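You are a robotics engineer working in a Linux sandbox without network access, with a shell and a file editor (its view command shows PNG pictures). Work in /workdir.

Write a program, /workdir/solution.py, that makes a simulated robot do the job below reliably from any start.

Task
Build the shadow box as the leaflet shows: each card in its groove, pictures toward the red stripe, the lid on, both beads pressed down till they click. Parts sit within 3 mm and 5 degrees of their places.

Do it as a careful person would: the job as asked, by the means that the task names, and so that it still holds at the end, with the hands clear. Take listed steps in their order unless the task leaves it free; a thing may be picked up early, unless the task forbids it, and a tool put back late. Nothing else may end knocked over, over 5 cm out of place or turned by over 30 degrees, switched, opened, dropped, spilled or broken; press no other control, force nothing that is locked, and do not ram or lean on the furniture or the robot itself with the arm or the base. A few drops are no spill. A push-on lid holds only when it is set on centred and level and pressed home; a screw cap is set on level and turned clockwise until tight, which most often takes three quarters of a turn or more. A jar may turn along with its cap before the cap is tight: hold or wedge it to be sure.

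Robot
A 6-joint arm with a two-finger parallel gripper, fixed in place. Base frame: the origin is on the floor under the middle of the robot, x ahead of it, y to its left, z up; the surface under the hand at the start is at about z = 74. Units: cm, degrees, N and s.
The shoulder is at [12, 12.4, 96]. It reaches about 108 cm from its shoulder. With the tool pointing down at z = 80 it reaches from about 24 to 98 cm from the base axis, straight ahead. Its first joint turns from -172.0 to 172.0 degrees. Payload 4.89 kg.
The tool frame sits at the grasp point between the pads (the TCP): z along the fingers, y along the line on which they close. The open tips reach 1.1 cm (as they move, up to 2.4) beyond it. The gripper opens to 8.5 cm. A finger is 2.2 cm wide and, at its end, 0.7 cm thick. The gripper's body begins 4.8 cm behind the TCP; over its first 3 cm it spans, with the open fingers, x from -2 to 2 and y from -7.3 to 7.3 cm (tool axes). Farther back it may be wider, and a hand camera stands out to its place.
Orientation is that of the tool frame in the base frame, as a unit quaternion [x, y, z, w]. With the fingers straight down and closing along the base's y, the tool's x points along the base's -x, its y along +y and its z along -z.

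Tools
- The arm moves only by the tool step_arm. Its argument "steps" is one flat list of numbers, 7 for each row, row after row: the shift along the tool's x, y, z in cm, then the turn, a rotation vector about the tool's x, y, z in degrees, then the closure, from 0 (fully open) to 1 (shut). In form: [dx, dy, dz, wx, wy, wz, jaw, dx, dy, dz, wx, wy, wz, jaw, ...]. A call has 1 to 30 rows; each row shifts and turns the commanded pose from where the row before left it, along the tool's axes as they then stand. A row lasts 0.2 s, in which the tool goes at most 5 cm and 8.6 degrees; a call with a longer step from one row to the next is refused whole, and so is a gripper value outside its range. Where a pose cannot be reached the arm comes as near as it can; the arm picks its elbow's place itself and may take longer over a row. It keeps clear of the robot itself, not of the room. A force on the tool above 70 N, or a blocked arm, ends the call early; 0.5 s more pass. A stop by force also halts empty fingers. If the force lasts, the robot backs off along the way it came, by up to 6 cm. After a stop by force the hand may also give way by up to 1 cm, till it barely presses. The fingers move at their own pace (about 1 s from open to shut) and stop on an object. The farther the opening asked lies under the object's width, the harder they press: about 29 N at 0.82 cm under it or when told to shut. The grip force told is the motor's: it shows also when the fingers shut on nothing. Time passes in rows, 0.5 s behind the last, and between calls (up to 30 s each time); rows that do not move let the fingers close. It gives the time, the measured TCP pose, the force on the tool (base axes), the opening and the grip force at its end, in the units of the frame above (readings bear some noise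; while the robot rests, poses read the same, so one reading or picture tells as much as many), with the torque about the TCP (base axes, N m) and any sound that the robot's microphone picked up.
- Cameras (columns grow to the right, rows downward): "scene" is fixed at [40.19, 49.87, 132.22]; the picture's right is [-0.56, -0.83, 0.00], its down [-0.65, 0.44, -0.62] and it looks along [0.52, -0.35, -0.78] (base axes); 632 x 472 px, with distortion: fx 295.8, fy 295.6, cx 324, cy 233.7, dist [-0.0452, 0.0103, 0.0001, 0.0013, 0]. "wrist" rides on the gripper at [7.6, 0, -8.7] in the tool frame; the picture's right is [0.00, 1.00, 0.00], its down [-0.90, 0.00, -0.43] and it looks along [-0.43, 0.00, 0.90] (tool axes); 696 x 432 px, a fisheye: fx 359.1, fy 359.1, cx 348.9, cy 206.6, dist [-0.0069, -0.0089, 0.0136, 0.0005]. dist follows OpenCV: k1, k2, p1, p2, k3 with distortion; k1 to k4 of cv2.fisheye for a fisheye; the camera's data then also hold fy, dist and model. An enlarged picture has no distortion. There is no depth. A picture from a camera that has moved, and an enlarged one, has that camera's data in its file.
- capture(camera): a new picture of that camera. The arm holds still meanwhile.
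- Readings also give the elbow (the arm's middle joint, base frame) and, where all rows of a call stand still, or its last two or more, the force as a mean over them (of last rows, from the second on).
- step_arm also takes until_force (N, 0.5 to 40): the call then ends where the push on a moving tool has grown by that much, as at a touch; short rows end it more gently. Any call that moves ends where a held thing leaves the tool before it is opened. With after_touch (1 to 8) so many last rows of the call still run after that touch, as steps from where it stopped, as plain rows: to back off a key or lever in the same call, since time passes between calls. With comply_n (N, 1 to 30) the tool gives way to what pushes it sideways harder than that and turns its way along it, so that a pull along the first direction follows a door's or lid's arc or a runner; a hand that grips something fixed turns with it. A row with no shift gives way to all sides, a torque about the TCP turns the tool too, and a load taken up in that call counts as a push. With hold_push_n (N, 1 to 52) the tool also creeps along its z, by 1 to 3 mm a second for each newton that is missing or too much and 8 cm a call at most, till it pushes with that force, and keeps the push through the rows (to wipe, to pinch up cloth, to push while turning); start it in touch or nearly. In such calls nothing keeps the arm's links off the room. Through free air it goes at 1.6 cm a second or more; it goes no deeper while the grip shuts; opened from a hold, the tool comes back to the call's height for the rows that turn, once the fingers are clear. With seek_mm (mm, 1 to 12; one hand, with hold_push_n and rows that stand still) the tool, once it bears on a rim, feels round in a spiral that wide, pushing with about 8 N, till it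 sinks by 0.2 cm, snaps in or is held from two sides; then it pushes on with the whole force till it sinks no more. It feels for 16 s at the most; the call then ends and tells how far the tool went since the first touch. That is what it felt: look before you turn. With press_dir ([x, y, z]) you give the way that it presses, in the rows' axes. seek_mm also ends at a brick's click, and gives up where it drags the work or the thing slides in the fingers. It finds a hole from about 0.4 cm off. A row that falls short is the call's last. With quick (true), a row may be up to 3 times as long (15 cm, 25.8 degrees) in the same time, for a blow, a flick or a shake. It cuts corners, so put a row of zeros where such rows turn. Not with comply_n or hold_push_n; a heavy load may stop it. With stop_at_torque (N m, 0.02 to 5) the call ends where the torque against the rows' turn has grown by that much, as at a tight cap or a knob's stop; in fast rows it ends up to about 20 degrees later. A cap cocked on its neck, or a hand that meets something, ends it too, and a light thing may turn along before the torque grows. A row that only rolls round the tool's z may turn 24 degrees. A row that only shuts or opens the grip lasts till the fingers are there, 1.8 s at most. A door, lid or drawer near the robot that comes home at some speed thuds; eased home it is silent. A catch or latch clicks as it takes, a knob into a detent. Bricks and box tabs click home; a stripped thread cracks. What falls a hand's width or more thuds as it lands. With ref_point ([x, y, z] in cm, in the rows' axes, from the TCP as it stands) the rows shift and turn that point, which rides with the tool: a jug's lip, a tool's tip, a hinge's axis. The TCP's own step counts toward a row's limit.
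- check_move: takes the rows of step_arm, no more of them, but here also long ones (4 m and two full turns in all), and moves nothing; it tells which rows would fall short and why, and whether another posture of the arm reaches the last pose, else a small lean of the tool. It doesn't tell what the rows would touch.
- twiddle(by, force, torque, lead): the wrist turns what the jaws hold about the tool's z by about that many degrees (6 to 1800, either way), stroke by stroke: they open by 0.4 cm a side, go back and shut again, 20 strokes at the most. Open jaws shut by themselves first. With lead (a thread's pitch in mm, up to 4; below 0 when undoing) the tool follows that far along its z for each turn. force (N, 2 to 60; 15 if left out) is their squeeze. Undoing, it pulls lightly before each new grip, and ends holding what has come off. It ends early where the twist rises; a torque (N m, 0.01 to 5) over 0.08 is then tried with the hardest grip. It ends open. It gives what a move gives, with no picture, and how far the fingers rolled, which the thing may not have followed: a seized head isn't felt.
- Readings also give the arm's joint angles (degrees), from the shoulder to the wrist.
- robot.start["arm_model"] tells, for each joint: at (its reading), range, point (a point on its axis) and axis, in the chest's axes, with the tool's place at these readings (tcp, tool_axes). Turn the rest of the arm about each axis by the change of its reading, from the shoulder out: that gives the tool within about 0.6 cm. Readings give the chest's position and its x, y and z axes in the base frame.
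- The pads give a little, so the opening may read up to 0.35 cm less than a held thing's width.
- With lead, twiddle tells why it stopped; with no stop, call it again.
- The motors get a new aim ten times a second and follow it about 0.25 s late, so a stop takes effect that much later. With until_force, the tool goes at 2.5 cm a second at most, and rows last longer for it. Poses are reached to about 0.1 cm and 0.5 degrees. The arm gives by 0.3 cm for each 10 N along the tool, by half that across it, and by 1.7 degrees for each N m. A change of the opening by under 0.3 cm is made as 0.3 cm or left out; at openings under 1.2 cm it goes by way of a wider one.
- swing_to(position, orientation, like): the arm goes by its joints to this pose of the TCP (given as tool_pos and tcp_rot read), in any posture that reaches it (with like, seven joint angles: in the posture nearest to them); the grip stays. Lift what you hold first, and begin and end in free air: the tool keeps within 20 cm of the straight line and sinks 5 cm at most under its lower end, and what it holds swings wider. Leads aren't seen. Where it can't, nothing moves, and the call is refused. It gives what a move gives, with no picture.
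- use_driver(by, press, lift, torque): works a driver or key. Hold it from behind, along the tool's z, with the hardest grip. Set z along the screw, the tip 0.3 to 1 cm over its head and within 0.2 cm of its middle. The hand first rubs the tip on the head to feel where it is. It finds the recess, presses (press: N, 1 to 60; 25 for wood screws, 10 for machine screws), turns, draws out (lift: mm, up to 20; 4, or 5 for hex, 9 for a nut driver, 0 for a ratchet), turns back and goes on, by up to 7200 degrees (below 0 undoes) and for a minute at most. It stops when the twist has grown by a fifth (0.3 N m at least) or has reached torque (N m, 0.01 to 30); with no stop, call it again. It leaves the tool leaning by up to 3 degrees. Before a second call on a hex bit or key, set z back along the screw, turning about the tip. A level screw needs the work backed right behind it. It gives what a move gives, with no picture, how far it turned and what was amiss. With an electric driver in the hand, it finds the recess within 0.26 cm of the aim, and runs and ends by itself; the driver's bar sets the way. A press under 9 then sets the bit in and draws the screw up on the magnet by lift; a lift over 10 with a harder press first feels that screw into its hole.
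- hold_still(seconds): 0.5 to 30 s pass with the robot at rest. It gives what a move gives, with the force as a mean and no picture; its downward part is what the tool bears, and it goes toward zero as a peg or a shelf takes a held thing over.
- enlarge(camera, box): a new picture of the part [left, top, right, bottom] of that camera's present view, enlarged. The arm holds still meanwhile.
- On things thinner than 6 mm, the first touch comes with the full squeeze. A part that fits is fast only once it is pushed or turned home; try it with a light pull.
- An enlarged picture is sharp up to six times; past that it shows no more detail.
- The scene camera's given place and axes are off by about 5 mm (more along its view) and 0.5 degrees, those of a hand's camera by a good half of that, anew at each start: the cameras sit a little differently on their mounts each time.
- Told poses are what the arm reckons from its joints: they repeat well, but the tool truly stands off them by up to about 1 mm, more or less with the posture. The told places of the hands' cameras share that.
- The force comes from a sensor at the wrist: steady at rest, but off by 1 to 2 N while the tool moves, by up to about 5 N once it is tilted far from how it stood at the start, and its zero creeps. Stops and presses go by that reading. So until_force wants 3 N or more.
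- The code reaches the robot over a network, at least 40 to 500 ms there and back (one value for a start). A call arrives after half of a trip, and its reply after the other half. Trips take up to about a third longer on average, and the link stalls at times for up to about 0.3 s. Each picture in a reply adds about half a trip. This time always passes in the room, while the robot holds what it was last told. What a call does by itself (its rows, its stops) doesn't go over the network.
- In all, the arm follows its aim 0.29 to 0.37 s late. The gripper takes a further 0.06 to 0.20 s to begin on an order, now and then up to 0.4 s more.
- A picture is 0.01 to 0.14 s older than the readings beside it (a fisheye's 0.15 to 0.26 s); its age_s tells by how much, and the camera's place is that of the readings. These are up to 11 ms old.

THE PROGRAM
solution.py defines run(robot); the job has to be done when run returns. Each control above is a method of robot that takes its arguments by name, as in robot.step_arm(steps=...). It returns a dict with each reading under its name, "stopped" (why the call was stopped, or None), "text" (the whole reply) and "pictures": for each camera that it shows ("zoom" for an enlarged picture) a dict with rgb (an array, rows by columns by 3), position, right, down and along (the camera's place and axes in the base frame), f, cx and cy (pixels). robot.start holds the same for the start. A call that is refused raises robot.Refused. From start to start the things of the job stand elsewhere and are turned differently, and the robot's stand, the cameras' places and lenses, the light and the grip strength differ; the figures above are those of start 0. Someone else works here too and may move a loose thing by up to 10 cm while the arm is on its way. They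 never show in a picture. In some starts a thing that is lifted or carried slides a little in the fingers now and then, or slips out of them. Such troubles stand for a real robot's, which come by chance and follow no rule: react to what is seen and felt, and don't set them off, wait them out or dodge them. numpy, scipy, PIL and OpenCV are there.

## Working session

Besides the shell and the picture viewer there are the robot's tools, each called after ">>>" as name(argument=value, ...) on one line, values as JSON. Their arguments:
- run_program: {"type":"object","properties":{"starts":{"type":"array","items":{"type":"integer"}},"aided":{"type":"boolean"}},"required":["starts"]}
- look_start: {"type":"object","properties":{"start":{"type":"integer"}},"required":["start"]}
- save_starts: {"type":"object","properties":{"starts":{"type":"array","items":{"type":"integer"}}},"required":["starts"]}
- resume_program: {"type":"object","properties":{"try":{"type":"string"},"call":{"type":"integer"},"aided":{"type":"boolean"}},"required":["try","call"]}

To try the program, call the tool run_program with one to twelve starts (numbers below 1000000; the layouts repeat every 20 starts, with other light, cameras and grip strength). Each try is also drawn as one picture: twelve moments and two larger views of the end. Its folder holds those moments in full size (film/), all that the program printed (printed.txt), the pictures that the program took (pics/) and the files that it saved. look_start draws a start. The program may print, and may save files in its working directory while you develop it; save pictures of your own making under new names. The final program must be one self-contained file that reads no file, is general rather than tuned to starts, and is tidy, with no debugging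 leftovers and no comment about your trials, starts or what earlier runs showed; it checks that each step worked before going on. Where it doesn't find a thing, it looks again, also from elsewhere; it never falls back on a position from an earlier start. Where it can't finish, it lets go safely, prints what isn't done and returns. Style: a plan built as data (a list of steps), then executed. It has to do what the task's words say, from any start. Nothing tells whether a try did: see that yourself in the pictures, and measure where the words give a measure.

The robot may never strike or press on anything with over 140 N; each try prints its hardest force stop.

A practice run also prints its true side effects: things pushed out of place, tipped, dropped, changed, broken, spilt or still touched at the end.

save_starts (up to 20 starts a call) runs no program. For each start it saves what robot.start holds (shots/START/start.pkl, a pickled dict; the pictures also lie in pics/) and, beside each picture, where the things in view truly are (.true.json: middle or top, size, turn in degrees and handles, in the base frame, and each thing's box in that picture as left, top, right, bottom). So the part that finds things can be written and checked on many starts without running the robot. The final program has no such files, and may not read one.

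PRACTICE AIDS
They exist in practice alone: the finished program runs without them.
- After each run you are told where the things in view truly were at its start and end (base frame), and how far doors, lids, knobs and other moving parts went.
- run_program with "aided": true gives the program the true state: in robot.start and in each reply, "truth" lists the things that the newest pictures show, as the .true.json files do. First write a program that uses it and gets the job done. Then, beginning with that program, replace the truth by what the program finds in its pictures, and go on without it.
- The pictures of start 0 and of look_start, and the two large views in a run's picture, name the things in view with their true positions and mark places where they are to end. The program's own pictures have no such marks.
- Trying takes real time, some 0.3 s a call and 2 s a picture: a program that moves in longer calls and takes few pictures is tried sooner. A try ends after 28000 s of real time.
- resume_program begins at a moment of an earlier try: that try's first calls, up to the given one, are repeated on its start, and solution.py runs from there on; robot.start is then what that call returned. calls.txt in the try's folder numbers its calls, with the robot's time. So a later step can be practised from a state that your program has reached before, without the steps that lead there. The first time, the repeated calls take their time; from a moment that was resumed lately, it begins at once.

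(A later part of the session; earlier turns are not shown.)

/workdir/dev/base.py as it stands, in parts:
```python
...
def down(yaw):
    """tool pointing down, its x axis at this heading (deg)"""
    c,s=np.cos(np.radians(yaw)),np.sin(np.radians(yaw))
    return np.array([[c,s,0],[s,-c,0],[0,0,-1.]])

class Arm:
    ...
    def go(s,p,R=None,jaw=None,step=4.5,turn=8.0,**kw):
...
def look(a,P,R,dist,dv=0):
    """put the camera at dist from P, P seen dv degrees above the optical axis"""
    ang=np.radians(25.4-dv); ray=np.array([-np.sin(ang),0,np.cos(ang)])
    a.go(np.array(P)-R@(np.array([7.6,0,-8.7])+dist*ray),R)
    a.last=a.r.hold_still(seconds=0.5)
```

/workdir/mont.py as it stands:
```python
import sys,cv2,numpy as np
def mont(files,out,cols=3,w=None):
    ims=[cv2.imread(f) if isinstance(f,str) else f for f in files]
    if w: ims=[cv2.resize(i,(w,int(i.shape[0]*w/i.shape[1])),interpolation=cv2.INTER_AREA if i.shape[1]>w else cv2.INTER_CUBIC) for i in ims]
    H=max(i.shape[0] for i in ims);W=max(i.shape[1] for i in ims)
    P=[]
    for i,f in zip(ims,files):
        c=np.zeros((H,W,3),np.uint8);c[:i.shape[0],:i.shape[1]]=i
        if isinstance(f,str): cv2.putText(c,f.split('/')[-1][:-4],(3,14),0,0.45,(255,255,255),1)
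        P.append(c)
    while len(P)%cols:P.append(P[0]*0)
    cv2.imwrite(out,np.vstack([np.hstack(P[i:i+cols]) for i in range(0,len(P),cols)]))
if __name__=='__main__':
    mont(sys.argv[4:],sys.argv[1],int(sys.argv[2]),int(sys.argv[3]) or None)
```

>>> run_program(starts=[1,2,3,4,5,7,8,10,13,16,17,19], aided=true)

```text
start 1: the program ran to its end; ended at 25 s after 17 calls; force stops 0; side effects: none; picture: runs/005_start1/film.png
truly, at the start (base frame, cm): yellow sunset card middle [71.5, 67.0, 80.1], turned -90.0 degrees; purple hill card middle [71.5, 20.0, 80.1], turned -90.0 degrees; red town card middle [62.5, 59.0, 80.1], turned -90.0 degrees; green tree card middle [62.5, 20.0, 80.1], turned -90.0 degrees; blue river card middle [53.5, 56.0, 80.1], turned -90.0 degrees; cream arch card middle [53.5, 20.0, 80.1], turned -90.0 degrees; slotted lid middle [63.1, 0.4, 76.6], turned 176.0 degrees; red end bead middle [71.1, 50.2, 76.1], turned 83.0 degrees; red end bead middle [48.9, 50.6, 75.0], turned -86.0 degrees; grooved case middle [60.0, 38.0, 81.8], turned -90.0 degrees; shadow box project board middle [63.0, 38.0, 75.7], turned -90.0 degrees
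truly, at the end (base frame, cm): yellow sunset card middle [71.5, 67.0, 80.1], turned -90.0 degrees; purple hill card middle [71.5, 20.0, 80.1], turned -90.0 degrees; red town card middle [62.5, 59.0, 80.1], turned -90.0 degrees; green tree card middle [62.5, 20.0, 80.1], turned -90.0 degrees; blue river card middle [53.5, 56.0, 80.1], turned -90.0 degrees; cream arch card middle [53.5, 20.0, 80.1], turned -90.0 degrees; slotted lid middle [63.1, 0.4, 76.6], turned 176.0 degrees; red end bead middle [71.1, 50.2, 76.1], turned 83.0 degrees; red end bead middle [48.9, 50.6, 75.0], turned -86.0 degrees; grooved case middle [60.0, 38.0, 81.8], turned -90.0 degrees; shadow box project board middle [63.0, 38.0, 75.7], turned -90.0 degrees; shadow box leaflet middle [87.8, 44.6, 87.3], turned -87.0 degrees
{'name': 'red end bead', 'centre': [71.1, 50.2, 76.1], 'size': [2.0, 2.0, 2.0], 'yaw': 83.0, 'tilt': 0, 'foot_top_z': [75.1, 77.1]} [11.1 12.2  1. ]
{'name': 'red end bead', 'centre': [48.9, 50.6, 75.0], 'size': [2.0, 2.0, 2.0], 'yaw': -86.0, 'tilt': 90, 'foot_top_z': [73.6, 76.3]} [-11.1  12.6  -0.1]

start 2: the program ran to its end; ended at 24 s after 17 calls; force stops 0; side effects: none; picture: runs/005_start2/film.png
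truly, at the start (base frame, cm): yellow sunset card middle [71.5, 57.0, 80.1], turned -90.0 degrees; purple hill card middle [71.5, 10.0, 80.1], turned -90.0 degrees; red town card middle [62.5, 49.0, 80.1], turned -90.0 degrees; green tree card middle [62.5, 10.0, 80.1], turned -90.0 degrees; blue river card middle [53.5, 46.0, 80.1], turned -90.0 degrees; cream arch card middle [53.5, 10.0, 80.1], turned -90.0 degrees; slotted lid middle [71.1, -8.5, 76.6], turned 157.0 degrees; red end bead middle [44.0, 38.1, 74.9], turned 87.0 degrees; red end bead middle [70.7, 44.4, 76.1], turned 163.0 degrees
truly, at the end (base frame, cm): yellow sunset card middle [71.5, 57.0, 80.1], turned -90.0 degrees; purple hill card middle [71.5, 10.0, 80.1], turned -90.0 degrees; red town card middle [62.5, 49.0, 80.1], turned -90.0 degrees; green tree card middle [62.5, 10.0, 80.1], turned -90.0 degrees; blue river card middle [53.5, 46.0, 80.1], turned -90.0 degrees; cream arch card middle [53.5, 10.0, 80.1], turned -90.0 degrees; slotted lid middle [71.1, -8.5, 76.6], turned 157.0 degrees; red end bead middle [44.0, 38.1, 74.9], turned 87.0 degrees; red end bead middle [70.7, 44.4, 76.1], turned 163.0 degrees; grooved case middle [60.0, 28.0, 81.8], turned -90.0 degrees; shadow box project board middle [63.0, 28.0, 75.7], turned -90.0 degrees
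{'name': 'red end bead', 'centre': [44.0, 38.1, 74.9], 'size': [2.0, 2.0, 2.0], 'yaw': 87.0, 'tilt': 90, 'foot_top_z': [73.7, 76.1]} [-16.   10.1  -0.2]
{'name': 'red end bead', 'centre': [70.7, 44.4, 76.1], 'size': [2.0, 2.0, 2.0], 'yaw': 163.0, 'tilt': 0, 'foot_top_z': [75.1, 77.1]} [10.7 16.4  1. ]

start 3: the program ran to its end; ended at 7 s after 5 calls; force stops 0; side effects: none; picture: runs/005_start3/film.png
truly, at the start (base frame, cm): yellow sunset card middle [66.5, 57.0, 80.1], turned -90.0 degrees; purple hill card middle [66.5, 10.0, 80.1], turned -90.0 degrees; red town card middle [57.5, 49.0, 80.1], turned -90.0 degrees; green tree card middle [57.5, 10.0, 80.1], turned -90.0 degrees; blue river card middle [48.5, 46.0, 80.1], turned -90.0 degrees; cream arch card middle [48.5, 10.0, 80.1], turned -90.0 degrees; slotted lid middle [59.0, -16.1, 76.5], turned -107.0 degrees; red end bead middle [66.3, 33.2, 76.1], turned 81.0 degrees; grooved case middle [55.0, 28.0, 81.8], turned -90.0 degrees; shadow box project board middle [58.0, 28.0, 75.7], turned -90.0 degrees
truly, at the end (base frame, cm): yellow sunset card middle [66.5, 57.0, 80.1], turned -90.0 degrees; purple hill card middle [66.5, 10.0, 80.1], turned -90.0 degrees; red town card middle [57.5, 49.0, 80.1], turned -90.0 degrees; green tree card middle [57.5, 10.0, 80.1], turned -90.0 degrees; blue river card middle [48.5, 46.0, 80.1], turned -90.0 degrees; cream arch card middle [48.5, 10.0, 80.1], turned -90.0 degrees; slotted lid middle [59.0, -16.1, 76.5], turned -107.0 degrees; red end bead middle [66.3, 33.2, 76.1], turned 81.0 degrees; grooved case middle [55.0, 28.0, 81.8], turned -90.0 degrees; shadow box project board middle [58.0, 28.0, 75.7], turned -90.0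 degrees
{'name': 'red end bead', 'centre': [66.3, 33.2, 76.1], 'size': [2.0, 2.0, 2.0], 'yaw': 81.0, 'tilt': 0, 'foot_top_z': [75.1, 77.1]} [11.3  5.2  1. ]

start 4: the program ran to its end; ended at 24 s after 17 calls; force stops 0; side effects: none; picture: runs/005_start4/film.png
truly, at the start (base frame, cm): yellow sunset card middle [76.5, 37.0, 80.1], turned -90.0 degrees; purple hill card middle [76.5, -10.0, 80.1], turned -90.0 degrees; red town card middle [67.5, 29.0, 80.1], turned -90.0 degrees; green tree card middle [67.5, -10.0, 80.1], turned -90.0 degrees; blue river card middle [58.5, 26.0, 80.1], turned -90.0 degrees; cream arch card middle [58.5, -10.0, 80.1], turned -90.0 degrees; slotted lid middle [75.1, -34.7, 76.6], turned 12.0 degrees; red end bead middle [73.1, 37.3, 76.1], turned 114.0 degrees; red end bead middle [82.9, 40.3, 75.0], turned -53.0 degrees
truly, at the end (base frame, cm): yellow sunset card middle [76.5, 37.0, 80.1], turned -90.0 degrees; purple hill card middle [76.5, -10.0, 80.1], turned -90.0 degrees; red town card middle [67.5, 29.0, 80.1], turned -90.0 degrees; green tree card middle [67.5, -10.0, 80.1], turned -90.0 degrees; blue river card middle [58.5, 26.0, 80.1], turned -90.0 degrees; cream arch card middle [58.5, -10.0, 80.1], turned -90.0 degrees; slotted lid middle [75.1, -34.7, 76.6], turned 12.0 degrees; red end bead middle [73.1, 37.3, 76.1], turned 114.0 degrees; red end bead middle [82.9, 40.3, 75.0], turned -53.0 degrees; grooved case middle [65.0, 8.0, 81.8], turned -90.0 degrees; shadow box project board middle [68.0, 8.0, 75.7], turned -90.0 degrees; shadow box leaflet middle [96.4, 0.3, 87.3], turned -93.0 degrees
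{'name': 'red end bead', 'centre': [73.1, 37.3, 76.1], 'size': [2.0, 2.0, 2.0], 'yaw': 114.0, 'tilt': 0, 'foot_top_z': [75.1, 77.1]} [ 8.1 29.3  1. ]
{'name': 'red end bead', 'centre': [82.9, 40.3, 75.0], 'size': [2.0, 2.0, 2.0], 'yaw': -53.0, 'tilt': 148, 'foot_top_z': [73.4, 76.6]} [17.9 32.3 -0.1]

start 5: the program ran to its end; ended at 27 s after 17 calls; force stops 0; side effects: none; picture: runs/005_start5/film.png
truly, at the start (base frame, cm): yellow sunset card middle [66.5, 67.0, 80.1], turned -90.0 degrees; purple hill card middle [66.5, 20.0, 80.1], turned -90.0 degrees; red town card middle [57.5, 59.0, 80.1], turned -90.0 degrees; green tree card middle [57.5, 20.0, 80.1], turned -90.0 degrees; blue river card middle [48.5, 56.0, 80.1], turned -90.0 degrees; cream arch card middle [48.5, 20.0, 80.1], turned -90.0 degrees; slotted lid middle [65.7, -4.1, 76.6], turned 111.0 degrees; red end bead middle [61.3, 58.1, 76.1], turned 160.0 degrees; red end bead middle [39.1, 67.8, 74.9], turned 83.0 degrees; grooved case middle [55.0, 38.0, 81.8], turned -90.0 degrees; shadow box project board middle [58.0, 38.0, 75.7], turned -90.0 degrees
truly, at the end (base frame, cm): yellow sunset card middle [66.5, 67.0, 80.1], turned -90.0 degrees; purple hill card middle [66.5, 20.0, 80.1], turned -90.0 degrees; red town card middle [57.5, 59.0, 80.1], turned -90.0 degrees; green tree card middle [57.5, 20.0, 80.1], turned -90.0 degrees; blue river card middle [48.5, 56.0, 80.1], turned -90.0 degrees; cream arch card middle [48.5, 20.0, 80.1], turned -90.0 degrees; slotted lid middle [65.7, -4.1, 76.6], turned 111.0 degrees; red end bead middle [61.3, 58.1, 76.1], turned 160.0 degrees; red end bead middle [39.1, 67.8, 74.9], turned 83.0 degrees; grooved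 case middle [55.0, 38.0, 81.8], turned -90.0 degrees; shadow box project board middle [58.0, 38.0, 75.7], turned -90.0 degrees
{'name': 'red end bead', 'centre': [61.3, 58.1, 76.1], 'size': [2.0, 2.0, 2.0], 'yaw': 160.0, 'tilt': 0, 'foot_top_z': [75.1, 77.1]} [ 6.3 20.1  1. ]
{'name': 'red end bead', 'centre': [39.1, 67.8, 74.9], 'size': [2.0, 2.0, 2.0], 'yaw': 83.0, 'tilt': 90, 'foot_top_z': [73.7, 76.1]} [-15.9  29.8  -0.2]

start 7: the program ran to its end; ended at 8 s after 5 calls; force stops 0; side effects: none; picture: runs/005_start7/film.png
truly, at the start (base frame, cm): yellow sunset card middle [66.5, 57.0, 80.1], turned -90.0 degrees; purple hill card middle [66.5, 10.0, 80.1], turned -90.0 degrees; red town card middle [57.5, 49.0, 80.1], turned -90.0 degrees; green tree card middle [57.5, 10.0, 80.1], turned -90.0 degrees; blue river card middle [48.5, 46.0, 80.1], turned -90.0 degrees; cream arch card middle [48.5, 10.0, 80.1], turned -90.0 degrees; slotted lid middle [60.5, -14.2, 76.6], turned -56.0 degrees; red end bead middle [54.3, 56.3, 76.1], turned 60.0 degrees; grooved case middle [55.0, 28.0, 81.8], turned -90.0 degrees; shadow box project board middle [58.0, 28.0, 75.7], turned -90.0 degrees
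truly, at the end (base frame, cm): yellow sunset card middle [66.5, 57.0, 80.1], turned -90.0 degrees; purple hill card middle [66.5, 10.0, 80.1], turned -90.0 degrees; red town card middle [57.5, 49.0, 80.1], turned -90.0 degrees; green tree card middle [57.5, 10.0, 80.1], turned -90.0 degrees; blue river card middle [48.5, 46.0, 80.1], turned -90.0 degrees; cream arch card middle [48.5, 10.0, 80.1], turned -90.0 degrees; slotted lid middle [60.5, -14.2, 76.6], turned -56.0 degrees; red end bead middle [54.3, 56.3, 76.1], turned 60.0 degrees; red end bead middle [70.0, 61.9, 76.1], turned 59.0 degrees; grooved case middle [55.0, 28.0, 81.8], turned -90.0 degrees; shadow box project board middle [58.0, 28.0, 75.7], turned -90.0 degrees; shadow box leaflet middle [85.1, 27.4, 87.3], turned -85.0 degrees
{'name': 'red end bead', 'centre': [54.3, 56.3, 76.1], 'size': [2.0, 2.0, 2.0], 'yaw': 60.0, 'tilt': 0, 'foot_top_z': [75.1, 77.1]} [-0.7 28.3  1. ]
{'name': 'red end bead', 'centre': [70.0, 61.9, 76.1], 'size': [2.0, 2.0, 2.0], 'yaw': 59.0, 'tilt': 0, 'foot_top_z': [75.1, 77.1]} [15.  33.9  1. ]

start 8: the program ran to its end; ended at 26 s after 17 calls; force stops 0; side effects: none; picture: runs/005_start8/film.png
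truly, at the start (base frame, cm): yellow sunset card middle [76.5, 27.0, 80.1], turned -90.0 degrees; purple hill card middle [76.5, -20.0, 80.1], turned -90.0 degrees; red town card middle [67.5, 19.0, 80.1], turned -90.0 degrees; green tree card middle [67.5, -20.0, 80.1], turned -90.0 degrees; blue river card middle [58.5, 16.0, 80.1], turned -90.0 degrees; cream arch card middle [58.5, -20.0, 80.1], turned -90.0 degrees; slotted lid middle [71.6, -42.9, 76.6], turned 124.0 degrees; red end bead middle [49.0, 2.4, 75.0], turned -94.0 degrees; red end bead middle [73.5, 10.7, 76.1], turned -53.0 degrees; grooved case middle [65.0, -2.0, 81.8], turned -90.0 degrees
truly, at the end (base frame, cm): yellow sunset card middle [76.5, 27.0, 80.1], turned -90.0 degrees; purple hill card middle [76.5, -20.0, 80.1], turned -90.0 degrees; red town card middle [67.5, 19.0, 80.1], turned -90.0 degrees; green tree card middle [67.5, -20.0, 80.1], turned -90.0 degrees; blue river card middle [58.5, 16.0, 80.1], turned -90.0 degrees; cream arch card middle [58.5, -20.0, 80.1], turned -90.0 degrees; slotted lid middle [71.6, -42.9, 76.6], turned 124.0 degrees; red end bead middle [49.0, 2.4, 75.0], turned -94.0 degrees; red end bead middle [73.5, 10.7, 76.1], turned -53.0 degrees; grooved case middle [65.0, -2.0, 81.8], turned -90.0 degrees; shadow box project board middle [68.0, -2.0, 75.7], turned -90.0 degrees
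{'name': 'red end bead', 'centre': [49.0, 2.4, 75.0], 'size': [2.0, 2.0, 2.0], 'yaw': -94.0, 'tilt': 90, 'foot_top_z': [73.6, 76.3]} [-16.    4.4  -0.1]
{'name': 'red end bead', 'centre': [73.5, 10.7, 76.1], 'size': [2.0, 2.0, 2.0], 'yaw': -53.0, 'tilt': 0, 'foot_top_z': [75.1, 77.1]} [ 8.5 12.7  1. ]

start 10: the program ran to its end; ended at 7 s after 5 calls; force stops 0; side effects: none; picture: runs/005_start10/film.png
truly, at the start (base frame, cm): yellow sunset card middle [66.5, 62.0, 80.1], turned -90.0 degrees; purple hill card middle [66.5, 15.0, 80.1], turned -90.0 degrees; red town card middle [57.5, 54.0, 80.1], turned -90.0 degrees; green tree card middle [57.5, 15.0, 80.1], turned -90.0 degrees; blue river card middle [48.5, 51.0, 80.1], turned -90.0 degrees; cream arch card middle [48.5, 15.0, 80.1], turned -90.0 degrees; slotted lid middle [63.1, -7.3, 76.6], turned -97.0 degrees; red end bead middle [53.0, 44.3, 76.1], turned -63.0 degrees; grooved case middle [55.0, 33.0, 81.8], turned -90.0 degrees; shadow box project board middle [58.0, 33.0, 75.7], turned -90.0 degrees
truly, at the end (base frame, cm): yellow sunset card middle [66.5, 62.0, 80.1], turned -90.0 degrees; purple hill card middle [66.5, 15.0, 80.1], turned -90.0 degrees; red town card middle [57.5, 54.0, 80.1], turned -90.0 degrees; green tree card middle [57.5, 15.0, 80.1], turned -90.0 degrees; blue river card middle [48.5, 51.0, 80.1], turned -90.0 degrees; cream arch card middle [48.5, 15.0, 80.1], turned -90.0 degrees; slotted lid middle [63.1, -7.3, 76.6], turned -97.0 degrees; red end bead middle [53.0, 44.3, 76.1], turned -63.0 degrees; grooved case middle [55.0, 33.0, 81.8], turned -90.0 degrees; shadow box project board middle [58.0, 33.0, 75.7], turned -90.0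 degrees; shadow box leaflet middle [86.9, 42.9, 87.3], turned -89.0 degrees
{'name': 'red end bead', 'centre': [53.0, 44.3, 76.1], 'size': [2.0, 2.0, 2.0], 'yaw': -63.0, 'tilt': 0, 'foot_top_z': [75.1, 77.1]} [-2.  11.3  1. ]

start 13: the program ran to its end; ended at 26 s after 17 calls; force stops 0; side effects: none; picture: runs/005_start13/film.png
truly, at the start (base frame, cm): yellow sunset card middle [87.3, -20.9, 80.1], turned -135.0 degrees; purple hill card middle [54.1, -54.1, 80.1], turned -135.0 degrees; red town card middle [75.3, -20.2, 80.1], turned -135.0 degrees; green tree card middle [47.7, -47.7, 80.1], turned -135.0 degrees; blue river card middle [66.8, -15.9, 80.1], turned -135.0 degrees; cream arch card middle [41.4, -41.4, 80.1], turned -135.0 degrees; slotted lid middle [33.2, -64.5, 76.6], turned 115.0 degrees; red end bead middle [69.2, -17.3, 76.1], turned -71.0 degrees; red end bead middle [51.4, -18.6, 75.0], turned -126.0 degrees; grooved case middle [58.7, -33.2, 81.8], turned -135.0 degrees; shadow box project board middle [60.8, -35.4, 75.7], turned -135.0 degrees
truly, at the end (base frame, cm): yellow sunset card middle [87.3, -20.9, 80.1], turned -135.0 degrees; purple hill card middle [54.1, -54.1, 80.1], turned -135.0 degrees; red town card middle [75.3, -20.2, 80.1], turned -135.0 degrees; green tree card middle [47.7, -47.7, 80.1], turned -135.0 degrees; blue river card middle [66.8, -15.9, 80.1], turned -135.0 degrees; cream arch card middle [41.4, -41.4, 80.1], turned -135.0 degrees; slotted lid middle [33.2, -64.5, 76.6], turned 115.0 degrees; red end bead middle [69.2, -17.3, 76.1], turned -71.0 degrees; red end bead middle [51.4, -18.6, 75.0], turned -126.0 degrees; grooved case middle [58.7, -33.2, 81.8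], turned -135.0 degrees; shadow box project board middle [60.8, -35.4, 75.7], turned -135.0 degrees
{'name': 'red end bead', 'centre': [69.2, -17.3, 76.1], 'size': [2.0, 2.0, 2.0], 'yaw': -71.0, 'tilt': 0, 'foot_top_z': [75.1, 77.1]} [-3.79325035 18.69884194  1.        ]
{'name': 'red end bead', 'centre': [51.4, -18.6, 75.0], 'size': [2.0, 2.0, 2.0], 'yaw': -126.0, 'tilt': 90, 'foot_top_z': [73.8, 76.1]} [-15.46051224   5.19310242  -0.1       ]

start 16: the program ran to its end; ended at 7 s after 5 calls; force stops 0; side effects: none; picture: runs/005_start16/film.png
truly, at the start (base frame, cm): yellow sunset card middle [76.5, 52.0, 80.1], turned -90.0 degrees; purple hill card middle [76.5, 5.0, 80.1], turned -90.0 degrees; red town card middle [67.5, 44.0, 80.1], turned -90.0 degrees; green tree card middle [67.5, 5.0, 80.1], turned -90.0 degrees; blue river card middle [58.5, 41.0, 80.1], turned -90.0 degrees; cream arch card middle [58.5, 5.0, 80.1], turned -90.0 degrees; slotted lid middle [72.1, -19.2, 76.6], turned -116.0 degrees; red end bead middle [72.4, 38.0, 76.1], turned -138.0 degrees; grooved case middle [65.0, 23.0, 81.8], turned -90.0 degrees
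truly, at the end (base frame, cm): yellow sunset card middle [76.5, 52.0, 80.1], turned -90.0 degrees; purple hill card middle [76.5, 5.0, 80.1], turned -90.0 degrees; red town card middle [67.5, 44.0, 80.1], turned -90.0 degrees; green tree card middle [67.5, 5.0, 80.1], turned -90.0 degrees; blue river card middle [58.5, 41.0, 80.1], turned -90.0 degrees; cream arch card middle [58.5, 5.0, 80.1], turned -90.0 degrees; slotted lid middle [72.1, -19.2, 76.6], turned -116.0 degrees; red end bead middle [79.9, 51.1, 76.1], turned 162.0 degrees; red end bead middle [72.4, 38.0, 76.1], turned -138.0 degrees; grooved case middle [65.0, 23.0, 81.8], turned -90.0 degrees; shadow box project board middle [68.0, 23.0, 75.7], turned -90.0 degrees; shadow box leaflet middle [95.3, 27.2, 87.3], turned -87.0 degrees
{'name': 'red end bead', 'centre': [72.4, 38.0, 76.1], 'size': [2.0, 2.0, 2.0], 'yaw': -138.0, 'tilt': 0, 'foot_top_z': [75.1, 77.1]} [ 7.4 15.   1. ]
{'name': 'red end bead', 'centre': [79.9, 51.1, 76.1], 'size': [2.0, 2.0, 2.0], 'yaw': 162.0, 'tilt': 0, 'foot_top_z': [75.1, 77.1]} [14.9 28.1  1. ]

start 17: the program ran to its end; ended at 30 s after 17 calls; force stops 0; side effects: none; picture: runs/005_start17/film.png
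truly, at the start (base frame, cm): yellow sunset card middle [66.5, 67.0, 80.1], turned -90.0 degrees; purple hill card middle [66.5, 20.0, 80.1], turned -90.0 degrees; red town card middle [57.5, 59.0, 80.1], turned -90.0 degrees; green tree card middle [57.5, 20.0, 80.1], turned -90.0 degrees; blue river card middle [48.5, 56.0, 80.1], turned -90.0 degrees; cream arch card middle [48.5, 20.0, 80.1], turned -90.0 degrees; slotted lid middle [56.9, -2.3, 76.6], turned -103.0 degrees; red end bead middle [47.8, 67.3, 76.1], turned -136.0 degrees; red end bead middle [43.8, 48.5, 74.9], turned 85.0 degrees
truly, at the end (base frame, cm): yellow sunset card middle [66.5, 67.0, 80.1], turned -90.0 degrees; purple hill card middle [66.5, 20.0, 80.1], turned -90.0 degrees; red town card middle [57.5, 59.0, 80.1], turned -90.0 degrees; green tree card middle [57.5, 20.0, 80.1], turned -90.0 degrees; blue river card middle [48.5, 56.0, 80.1], turned -90.0 degrees; cream arch card middle [48.5, 20.0, 80.1], turned -90.0 degrees; slotted lid middle [56.9, -2.3, 76.6], turned -103.0 degrees; red end bead middle [47.8, 67.3, 76.1], turned -136.0 degrees; red end bead middle [43.8, 48.5, 74.9], turned 85.0 degrees; grooved case middle [55.0, 38.0, 81.8], turned -90.0 degrees; shadow box project board middle [58.0, 38.0, 75.7], turned -90.0 degrees; shadow box leaflet middle [84.1, 31.8, 87.3], turned -92.0 degrees
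{'name': 'red end bead', 'centre': [47.8, 67.3, 76.1], 'size': [2.0, 2.0, 2.0], 'yaw': -136.0, 'tilt': 0, 'foot_top_z': [75.1, 77.1]} [-7.2 29.3  1. ]
{'name': 'red end bead', 'centre': [43.8, 48.5, 74.9], 'size': [2.0, 2.0, 2.0], 'yaw': 85.0, 'tilt': 90, 'foot_top_z': [73.7, 76.1]} [-11.2  10.5  -0.2]

start 19: the program ran to its end; ended at 25 s after 17 calls; force stops 0; side effects: none; picture: runs/005_start19/film.png
truly, at the start (base frame, cm): yellow sunset card middle [66.5, 57.0, 80.1], turned -90.0 degrees; purple hill card middle [66.5, 10.0, 80.1], turned -90.0 degrees; red town card middle [57.5, 49.0, 80.1], turned -90.0 degrees; green tree card middle [57.5, 10.0, 80.1], turned -90.0 degrees; blue river card middle [48.5, 46.0, 80.1], turned -90.0 degrees; cream arch card middle [48.5, 10.0, 80.1], turned -90.0 degrees; slotted lid middle [65.2, -8.1, 76.6], turned 59.0 degrees; red end bead middle [47.1, 60.2, 76.1], turned 142.0 degrees; red end bead middle [40.3, 49.7, 75.0], turned -54.0 degrees; grooved case middle [55.0, 28.0, 81.8], turned -90.0 degrees
truly, at the end (base frame, cm): yellow sunset card middle [66.5, 57.0, 80.1], turned -90.0 degrees; red town card middle [57.5, 49.0, 80.1], turned -90.0 degrees; blue river card middle [48.5, 46.0, 80.1], turned -90.0 degrees; cream arch card middle [48.5, 10.0, 80.1], turned -90.0 degrees; slotted lid middle [65.2, -8.1, 76.6], turned 59.0 degrees; red end bead middle [47.1, 60.2, 76.1], turned 142.0 degrees; red end bead middle [40.3, 49.7, 75.0], turned -54.0 degrees; grooved case middle [55.0, 28.0, 81.8], turned -90.0 degrees; shadow box project board middle [58.0, 28.0, 75.7], turned -90.0 degrees; shadow box leaflet middle [85.1, 37.5, 87.3], turned -88.0 degrees
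{'name': 'red end bead', 'centre': [47.1, 60.2, 76.1], 'size': [2.0, 2.0, 2.0], 'yaw': 142.0, 'tilt': 0, 'foot_top_z': [75.1, 77.1]} [-7.9 32.2  1. ]
{'name': 'red end bead', 'centre': [40.3, 49.7, 75.0], 'size': [2.0, 2.0, 2.0], 'yaw': -54.0, 'tilt': 90, 'foot_top_z': [73.6, 76.3]} [-14.7  21.7  -0.1]
```

```bash
cd /workdir; python3 mont.py pics/a.png 6 300 runs/005_start{1,2,4,5,8,13,17,19}/pics/*zoom.png; python3 mont.py pics/b.png 2 0 runs/005_start{3,10}/pics/00[1-9]_wrist.png
```

```text
(no output)
```

View /workdir/pics/a.png

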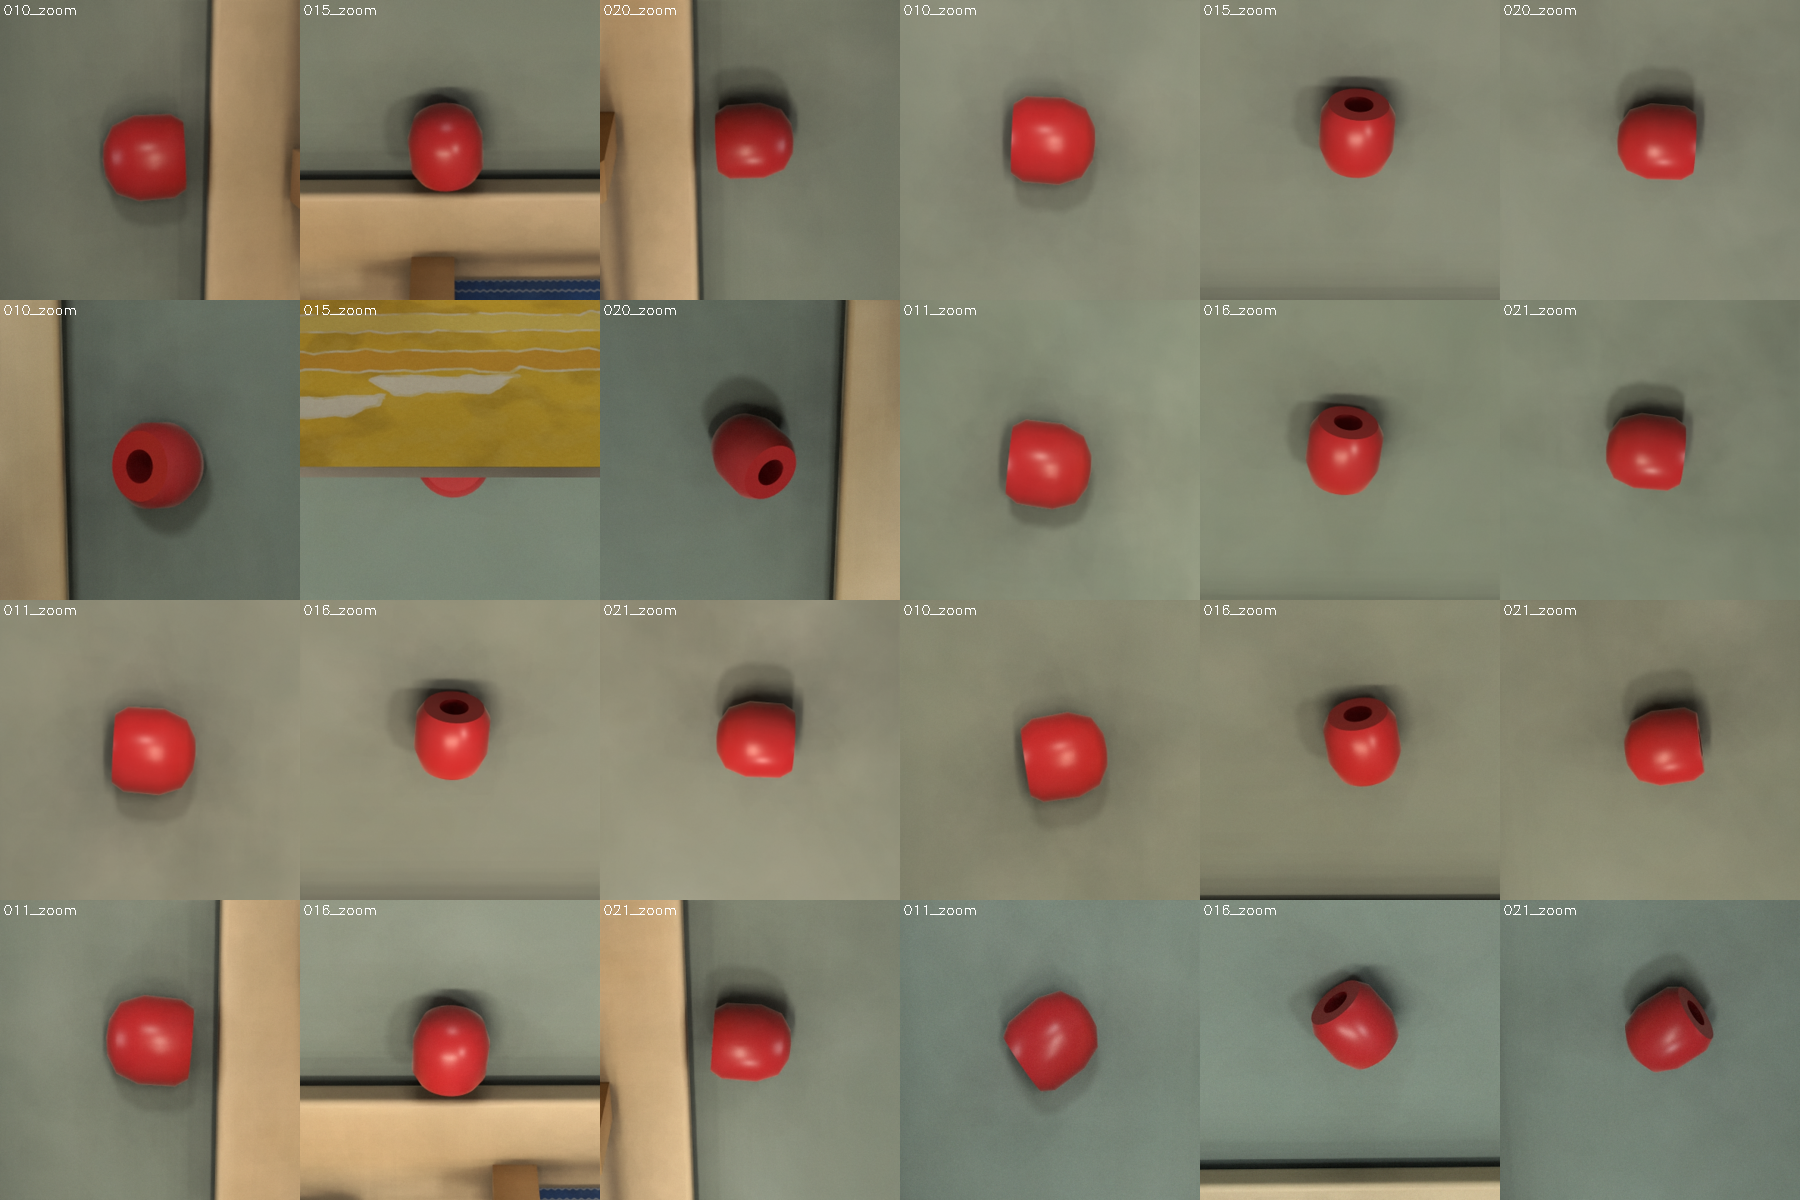

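View /workdir/pics/b.png

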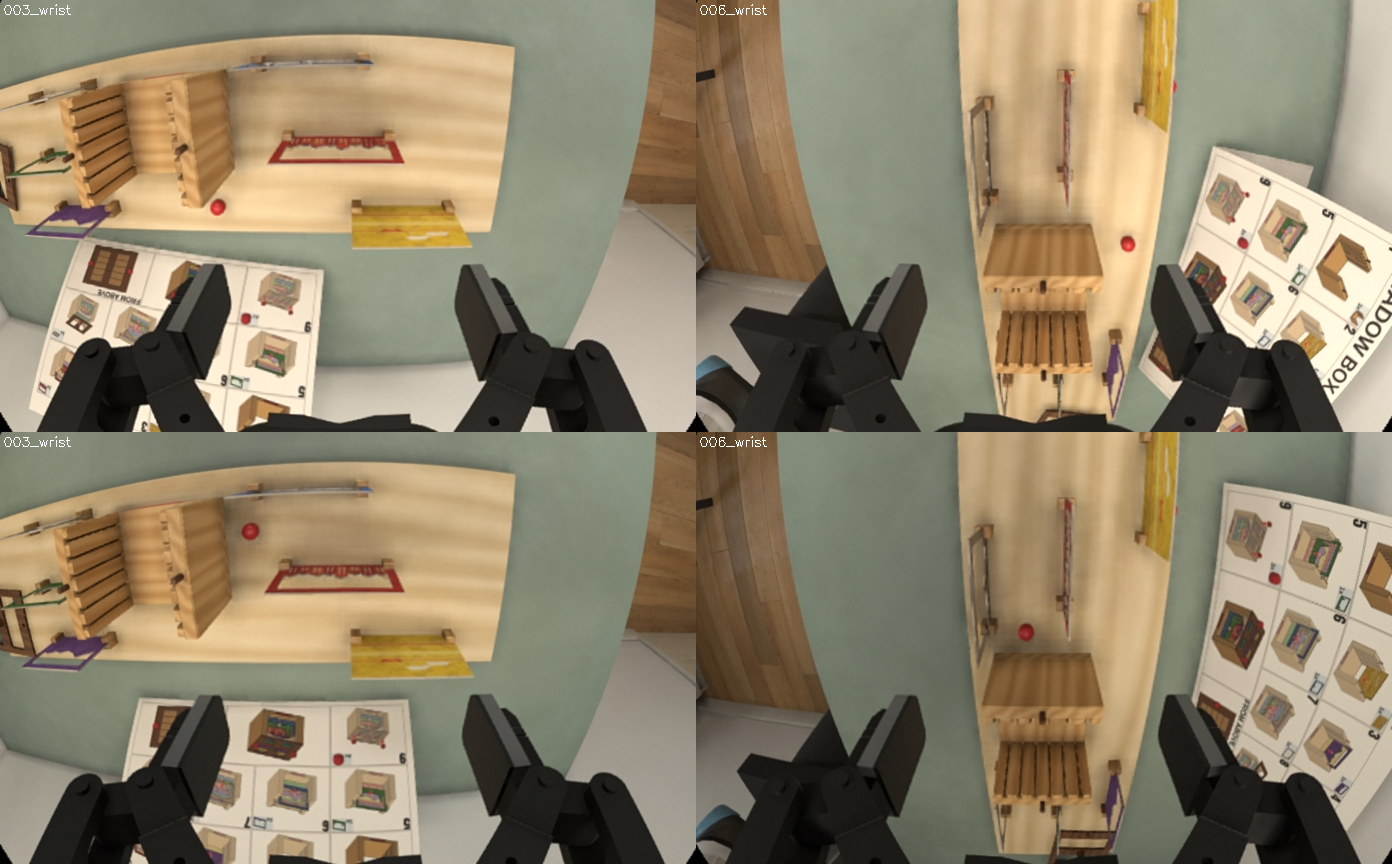

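```bash
cd /workdir
cat > dev/e4.py <<'E'
def run(robot):
    a=Arm(robot)
    th={t['name']:t for t in robot.start['truth']}
    g=th['green tree card']; yaw=g['yaw']+90
    K=Rot.from_euler('z',yaw,degrees=True).as_matrix(); o=np.array(g['centre'])-K@[2.5,-18,5]
    def at(p,y,tilt=0,jaw=0):
        a.go(o+K@p,down(y+yaw)@Rot.from_euler('y',-tilt,degrees=True).as_matrix(),jaw=jaw); a.last=robot.hold_still(seconds=0.5)
        print('err',np.round(a.last['tool_pos']-a.p,2),np.round(np.degrees((Rot.from_quat(a.last['tcp_rot'])*Rot.from_matrix(a.R).inv()).as_rotvec()),2),file=f)
    f=open('log.txt','w')
    def z(box):
        r=robot.enlarge(camera='wrist',box=box); print('Z',a.last['tool_pos'],a.last['tcp_rot'],a.last['gripper_width'],file=f)
    a.go([*a.p[:2],112]); at([-5,0,42],180); robot.capture(camera='wrist')
    at([0,0,22],270); z([199,0,499,300])
    at([0,0,22],180); z([199,0,499,300])
    at([-13,0,22],180,35); z([199,0,499,300])
    at([0,0,24],180)
    at([0,0,22],90); z([199,0,499,300])
    z([140,240,260,360]); z([440,240,560,360])
    at([0,0,22],90,jaw=0.76); a.last=robot.hold_still(seconds=1); z([270,220,430,380])
    at([0,0,22],90,jaw=1); a.last=robot.hold_still(seconds=1); z([290,235,410,355])
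    at([2.5,-18,22],90); z([199,0,499,300])
    l=np.array(th['slotted lid']['centre']); 
    for y in(90,180):
        look(a,l,down(y+yaw),27,12); z([239,20,459,240])
    f.close()
E
cat dev/base.py dev/e4.py > solution.py
```

```text
(no output)
```

>>> run_program(starts=[0,4,9,11], aided=true)

```text
start 0: the program ran to its end; ended at 43 s after 37 calls; force stops 0; side effects: none; picture: runs/006_start0/film.png
truly, at the start (base frame, cm): yellow sunset card middle [66.5, 57.0, 80.1], turned -90.0 degrees; purple hill card middle [66.5, 10.0, 80.1], turned -90.0 degrees; red town card middle [57.5, 49.0, 80.1], turned -90.0 degrees; green tree card middle [57.5, 10.0, 80.1], turned -90.0 degrees; blue river card middle [48.5, 46.0, 80.1], turned -90.0 degrees; cream arch card middle [48.5, 10.0, 80.1], turned -90.0 degrees; slotted lid middle [65.2, -10.3, 76.6], turned -160.0 degrees; red end bead middle [63.9, 37.5, 76.1], turned 68.0 degrees; red end bead middle [60.4, 44.4, 76.1], turned -79.0 degrees
truly, at the end (base frame, cm): yellow sunset card middle [66.5, 57.0, 80.1], turned -90.0 degrees; purple hill card middle [66.5, 10.0, 80.1], turned -90.0 degrees; red town card middle [57.5, 49.0, 80.1], turned -90.0 degrees; green tree card middle [57.5, 10.0, 80.1], turned -90.0 degrees; blue river card middle [48.5, 46.0, 80.1], turned -90.0 degrees; cream arch card middle [48.5, 10.0, 80.1], turned -90.0 degrees; slotted lid middle [65.2, -10.3, 76.6], turned -160.0 degrees; red end bead middle [63.9, 37.5, 76.1], turned 68.0 degrees; red end bead middle [60.4, 44.4, 76.1], turned -79.0 degrees; shadow box leaflet middle [87.2, 22.3, 87.3], turned -90.0 degrees; grooved case middle [55.0, 28.0, 81.8], turned -90.0 degrees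; shadow box project board middle [58.0, 28.0, 75.7], turned -90.0 degrees

start 4: the program ran to its end; ended at 48 s after 37 calls; force stops 0; side effects: none; picture: runs/006_start4/film.png
truly, at the start (base frame, cm): yellow sunset card middle [76.5, 37.0, 80.1], turned -90.0 degrees; purple hill card middle [76.5, -10.0, 80.1], turned -90.0 degrees; red town card middle [67.5, 29.0, 80.1], turned -90.0 degrees; green tree card middle [67.5, -10.0, 80.1], turned -90.0 degrees; blue river card middle [58.5, 26.0, 80.1], turned -90.0 degrees; cream arch card middle [58.5, -10.0, 80.1], turned -90.0 degrees; slotted lid middle [75.1, -34.7, 76.6], turned 12.0 degrees; red end bead middle [73.1, 37.3, 76.1], turned 114.0 degrees; red end bead middle [82.9, 40.3, 75.0], turned -53.0 degrees
truly, at the end (base frame, cm): yellow sunset card middle [76.5, 37.0, 80.1], turned -90.0 degrees; purple hill card middle [76.5, -10.0, 80.1], turned -90.0 degrees; red town card middle [67.5, 29.0, 80.1], turned -90.0 degrees; green tree card middle [67.5, -10.0, 80.1], turned -90.0 degrees; blue river card middle [58.5, 26.0, 80.1], turned -90.0 degrees; cream arch card middle [58.5, -10.0, 80.1], turned -90.0 degrees; slotted lid middle [75.1, -34.7, 76.6], turned 12.0 degrees; red end bead middle [73.1, 37.3, 76.1], turned 114.0 degrees; red end bead middle [82.9, 40.3, 75.0], turned -53.0 degrees; shadow box leaflet middle [96.4, 0.3, 87.3], turned -93.0 degrees

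start 9: the program ran to its end; ended at 44 s after 37 calls; force stops 0; side effects: none; picture: runs/006_start9/film.png
truly, at the start (base frame, cm): yellow sunset card middle [87.3, -20.9, 80.1], turned -135.0 degrees; purple hill card middle [54.1, -54.1, 80.1], turned -135.0 degrees; red town card middle [75.3, -20.2, 80.1], turned -135.0 degrees; green tree card middle [47.7, -47.7, 80.1], turned -135.0 degrees; blue river card middle [66.8, -15.9, 80.1], turned -135.0 degrees; cream arch card middle [41.4, -41.4, 80.1], turned -135.0 degrees; slotted lid middle [38.0, -61.0, 76.6], turned -45.0 degrees; red end bead middle [83.7, -14.7, 76.1], turned 123.0 degrees; red end bead middle [59.9, -18.9, 76.1], turned -19.0 degrees; grooved case middle [58.7, -33.2, 81.8], turned -135.0 degrees; shadow box project board middle [60.8, -35.4, 75.7], turned -135.0 degrees
truly, at the end (base frame, cm): yellow sunset card middle [87.3, -20.9, 80.1], turned -135.0 degrees; purple hill card middle [54.1, -54.1, 80.1], turned -135.0 degrees; red town card middle [75.3, -20.2, 80.1], turned -135.0 degrees; green tree card middle [47.7, -47.7, 80.1], turned -135.0 degrees; blue river card middle [66.8, -15.9, 80.1], turned -135.0 degrees; cream arch card middle [41.4, -41.4, 80.1], turned -135.0 degrees; slotted lid middle [38.0, -61.0, 76.6], turned -45.0 degrees; shadow box leaflet middle [72.5, -62.7, 87.3], turned -140.0 degrees; grooved case middle [58.7, -33.2, 81.8], turned -135.0 degrees; shadow box project board middle [60.8, -35.4, 75.7], turned -135.0 degrees

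start 11: the program ran to its end; ended at 44 s after 37 calls; force stops 0; side effects: none; picture: runs/006_start11/film.png
truly, at the start (base frame, cm): yellow sunset card middle [66.5, 62.0, 80.1], turned -90.0 degrees; purple hill card middle [66.5, 15.0, 80.1], turned -90.0 degrees; red town card middle [57.5, 54.0, 80.1], turned -90.0 degrees; green tree card middle [57.5, 15.0, 80.1], turned -90.0 degrees; blue river card middle [48.5, 51.0, 80.1], turned -90.0 degrees; cream arch card middle [48.5, 15.0, 80.1], turned -90.0 degrees; slotted lid middle [59.4, -10.1, 76.5], turned 0.0 degrees; red end bead middle [62.7, 65.5, 76.1], turned -55.0 degrees; red end bead middle [46.2, 60.2, 76.1], turned -125.0 degrees; grooved case middle [55.0, 33.0, 81.8], turned -90.0 degrees; shadow box project board middle [58.0, 33.0, 75.7], turned -90.0 degrees; shadow box leaflet middle [85.2, 27.1, 87.3], turned -94.0 degrees
truly, at the end (base frame, cm): yellow sunset card middle [66.5, 62.0, 80.1], turned -90.0 degrees; purple hill card middle [66.5, 15.0, 80.1], turned -90.0 degrees; red town card middle [57.5, 54.0, 80.1], turned -90.0 degrees; green tree card middle [57.5, 15.0, 80.1], turned -90.0 degrees; blue river card middle [48.5, 51.0, 80.1], turned -90.0 degrees; cream arch card middle [48.5, 15.0, 80.1], turned -90.0 degrees; slotted lid middle [59.4, -10.1, 76.5], turned 0.0 degrees; red end bead middle [62.7, 65.5, 76.1], turned -55.0 degrees; red end bead middle [46.2, 60.2, 76.1], turned -125.0 degrees
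```

```bash
cd /workdir; cat runs/006_start0/log.txt; grep err runs/006_start9/log.txt; python3 mont.py pics/a.png 4 450 runs/006_start11/pics/*zoom.png runs/006_start11/pics/00[1-9]_wrist.png; cat runs/006_start0/pics/*zoom.json | head -c 900
```

```text
err [-0.07 -0.04  0.02] [0. 0. 0.]
err [-0.04 -0.03  0.  ] [-0.08 -0.24 -0.16]
Z [54.96, 27.97, 97.1] [-0.706, 0.708, -0.002, 0.001] 8.52
err [-0.06 -0.03  0.  ] [-0.11 -0.11  0.11]
Z [54.94, 27.97, 97.1] [-0.001, 1.0, -0.001, 0.001] 8.52
err [-0.03 -0.06  0.04] [-0.07  0.09  0.22]
Z [41.97, 27.94, 97.14] [-0.002, 0.954, 0.0, 0.3] 8.52
err [-0.04 -0.09 -0.03] [-0.11 -0.11  0.11]
err [-0.09 -0.03 -0.08] [0.16 0.   0.16]
Z [54.91, 27.97, 97.02] [0.706, 0.708, 0.001, -0.001] 8.52
Z [54.91, 27.97, 97.02] [0.706, 0.708, 0.001, -0.001] 8.52
Z [54.91, 27.97, 97.02] [0.706, 0.708, 0.001, -0.001] 8.52
err [-0.09 -0.03 -0.08] [0.16 0.   0.16]
Z [54.91, 27.97, 97.02] [0.706, 0.708, 0.001, -0.001] 2.04
err [-0.09 -0.03 -0.08] [0.16 0.   0.16]
Z [54.91, 27.97, 97.02] [0.706, 0.708, 0.001, -0.001] 0.0
err [-0.05 -0.06 -0.05] [-0.08  0.08  0.16]
Z [57.45, 9.94, 97.05] [0.706, 0.708, -0.001, 0.0] 8.52
Z [65.13, -11.71, 94.09] [0.706, 0.708, -0.001, 0.0] 8.52
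Z [66.48, -10.36, 94.1] [0.0, 1.0, 0.0, 0.0] 8.52
err [-0.01  0.03 -0.01] [0.04 0.11 0.23]
err [-0.01  0.03 -0.01] [-0.26  0.02 -0.23]
err [-0.    0.03 -0.01] [-0.32  0.13  0.08]
err [-0.03 -0.01 -0.01] [-0.05  0.03  0.24]
err [-0.03  0.03 -0.04] [-0.04 -0.11  0.08]
err [-0.03  0.03 -0.07] [ 0.19 -0.17  0.18]
err [-0.03  0.03 -0.07] [ 0.19 -0.17  0.18]
err [-0.03  0.03 -0.07] [ 0.19 -0.17  0.18]
err [-0.01  0.04 -0.05] [0.17 0.19 0.18]
{"position": [54.98, 20.35, 105.78], "right": [-1.0, 0.0007, -0.0015], "down": [-0.0001, 0.903, 0.4295], "along": [0.0017, 0.4295, -0.903], "f": 683.9, "cx": 347.6, "cy": 490.4, "age_s": 0.228}{"position": [47.35, 27.96, 105.73], "right": [-0.0027, 1.0, -0.0011], "down": [0.9024, 0.0029, 0.4309], "along": [0.4309, 0.0002, -0.9024], "f": 683.9, "cx": 347.6, "cy": 490.4, "age_s": 0.216}{"position": [30.79, 27.89, 99.89], "right": [-0.0043, 1.0, -0.001], "down": [0.4942, 0.003, 0.8694], "along": [0.8694, 0.0033, -0.4942], "f": 683.9, "cx": 347.6, "cy": 490.4, "age_s": 0.206}{"position": [54.95, 35.53, 105.72], "right": [1.0, 0.0023, -0.0007], "down": [0.0025, -0.9045, 0.4265], "along": [0.0003, -0.4265, -0.9045], "f": 683.9, "cx": 347.6, "cy": 490.4, "age_s": 0.231}{"position": [54.95, 35.53, 105.72], "right": [1.0, 0.0024, -0.0007], "down": [0.0025, -0.9045, 0.4265], "along": [0.0003, -0.4
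```

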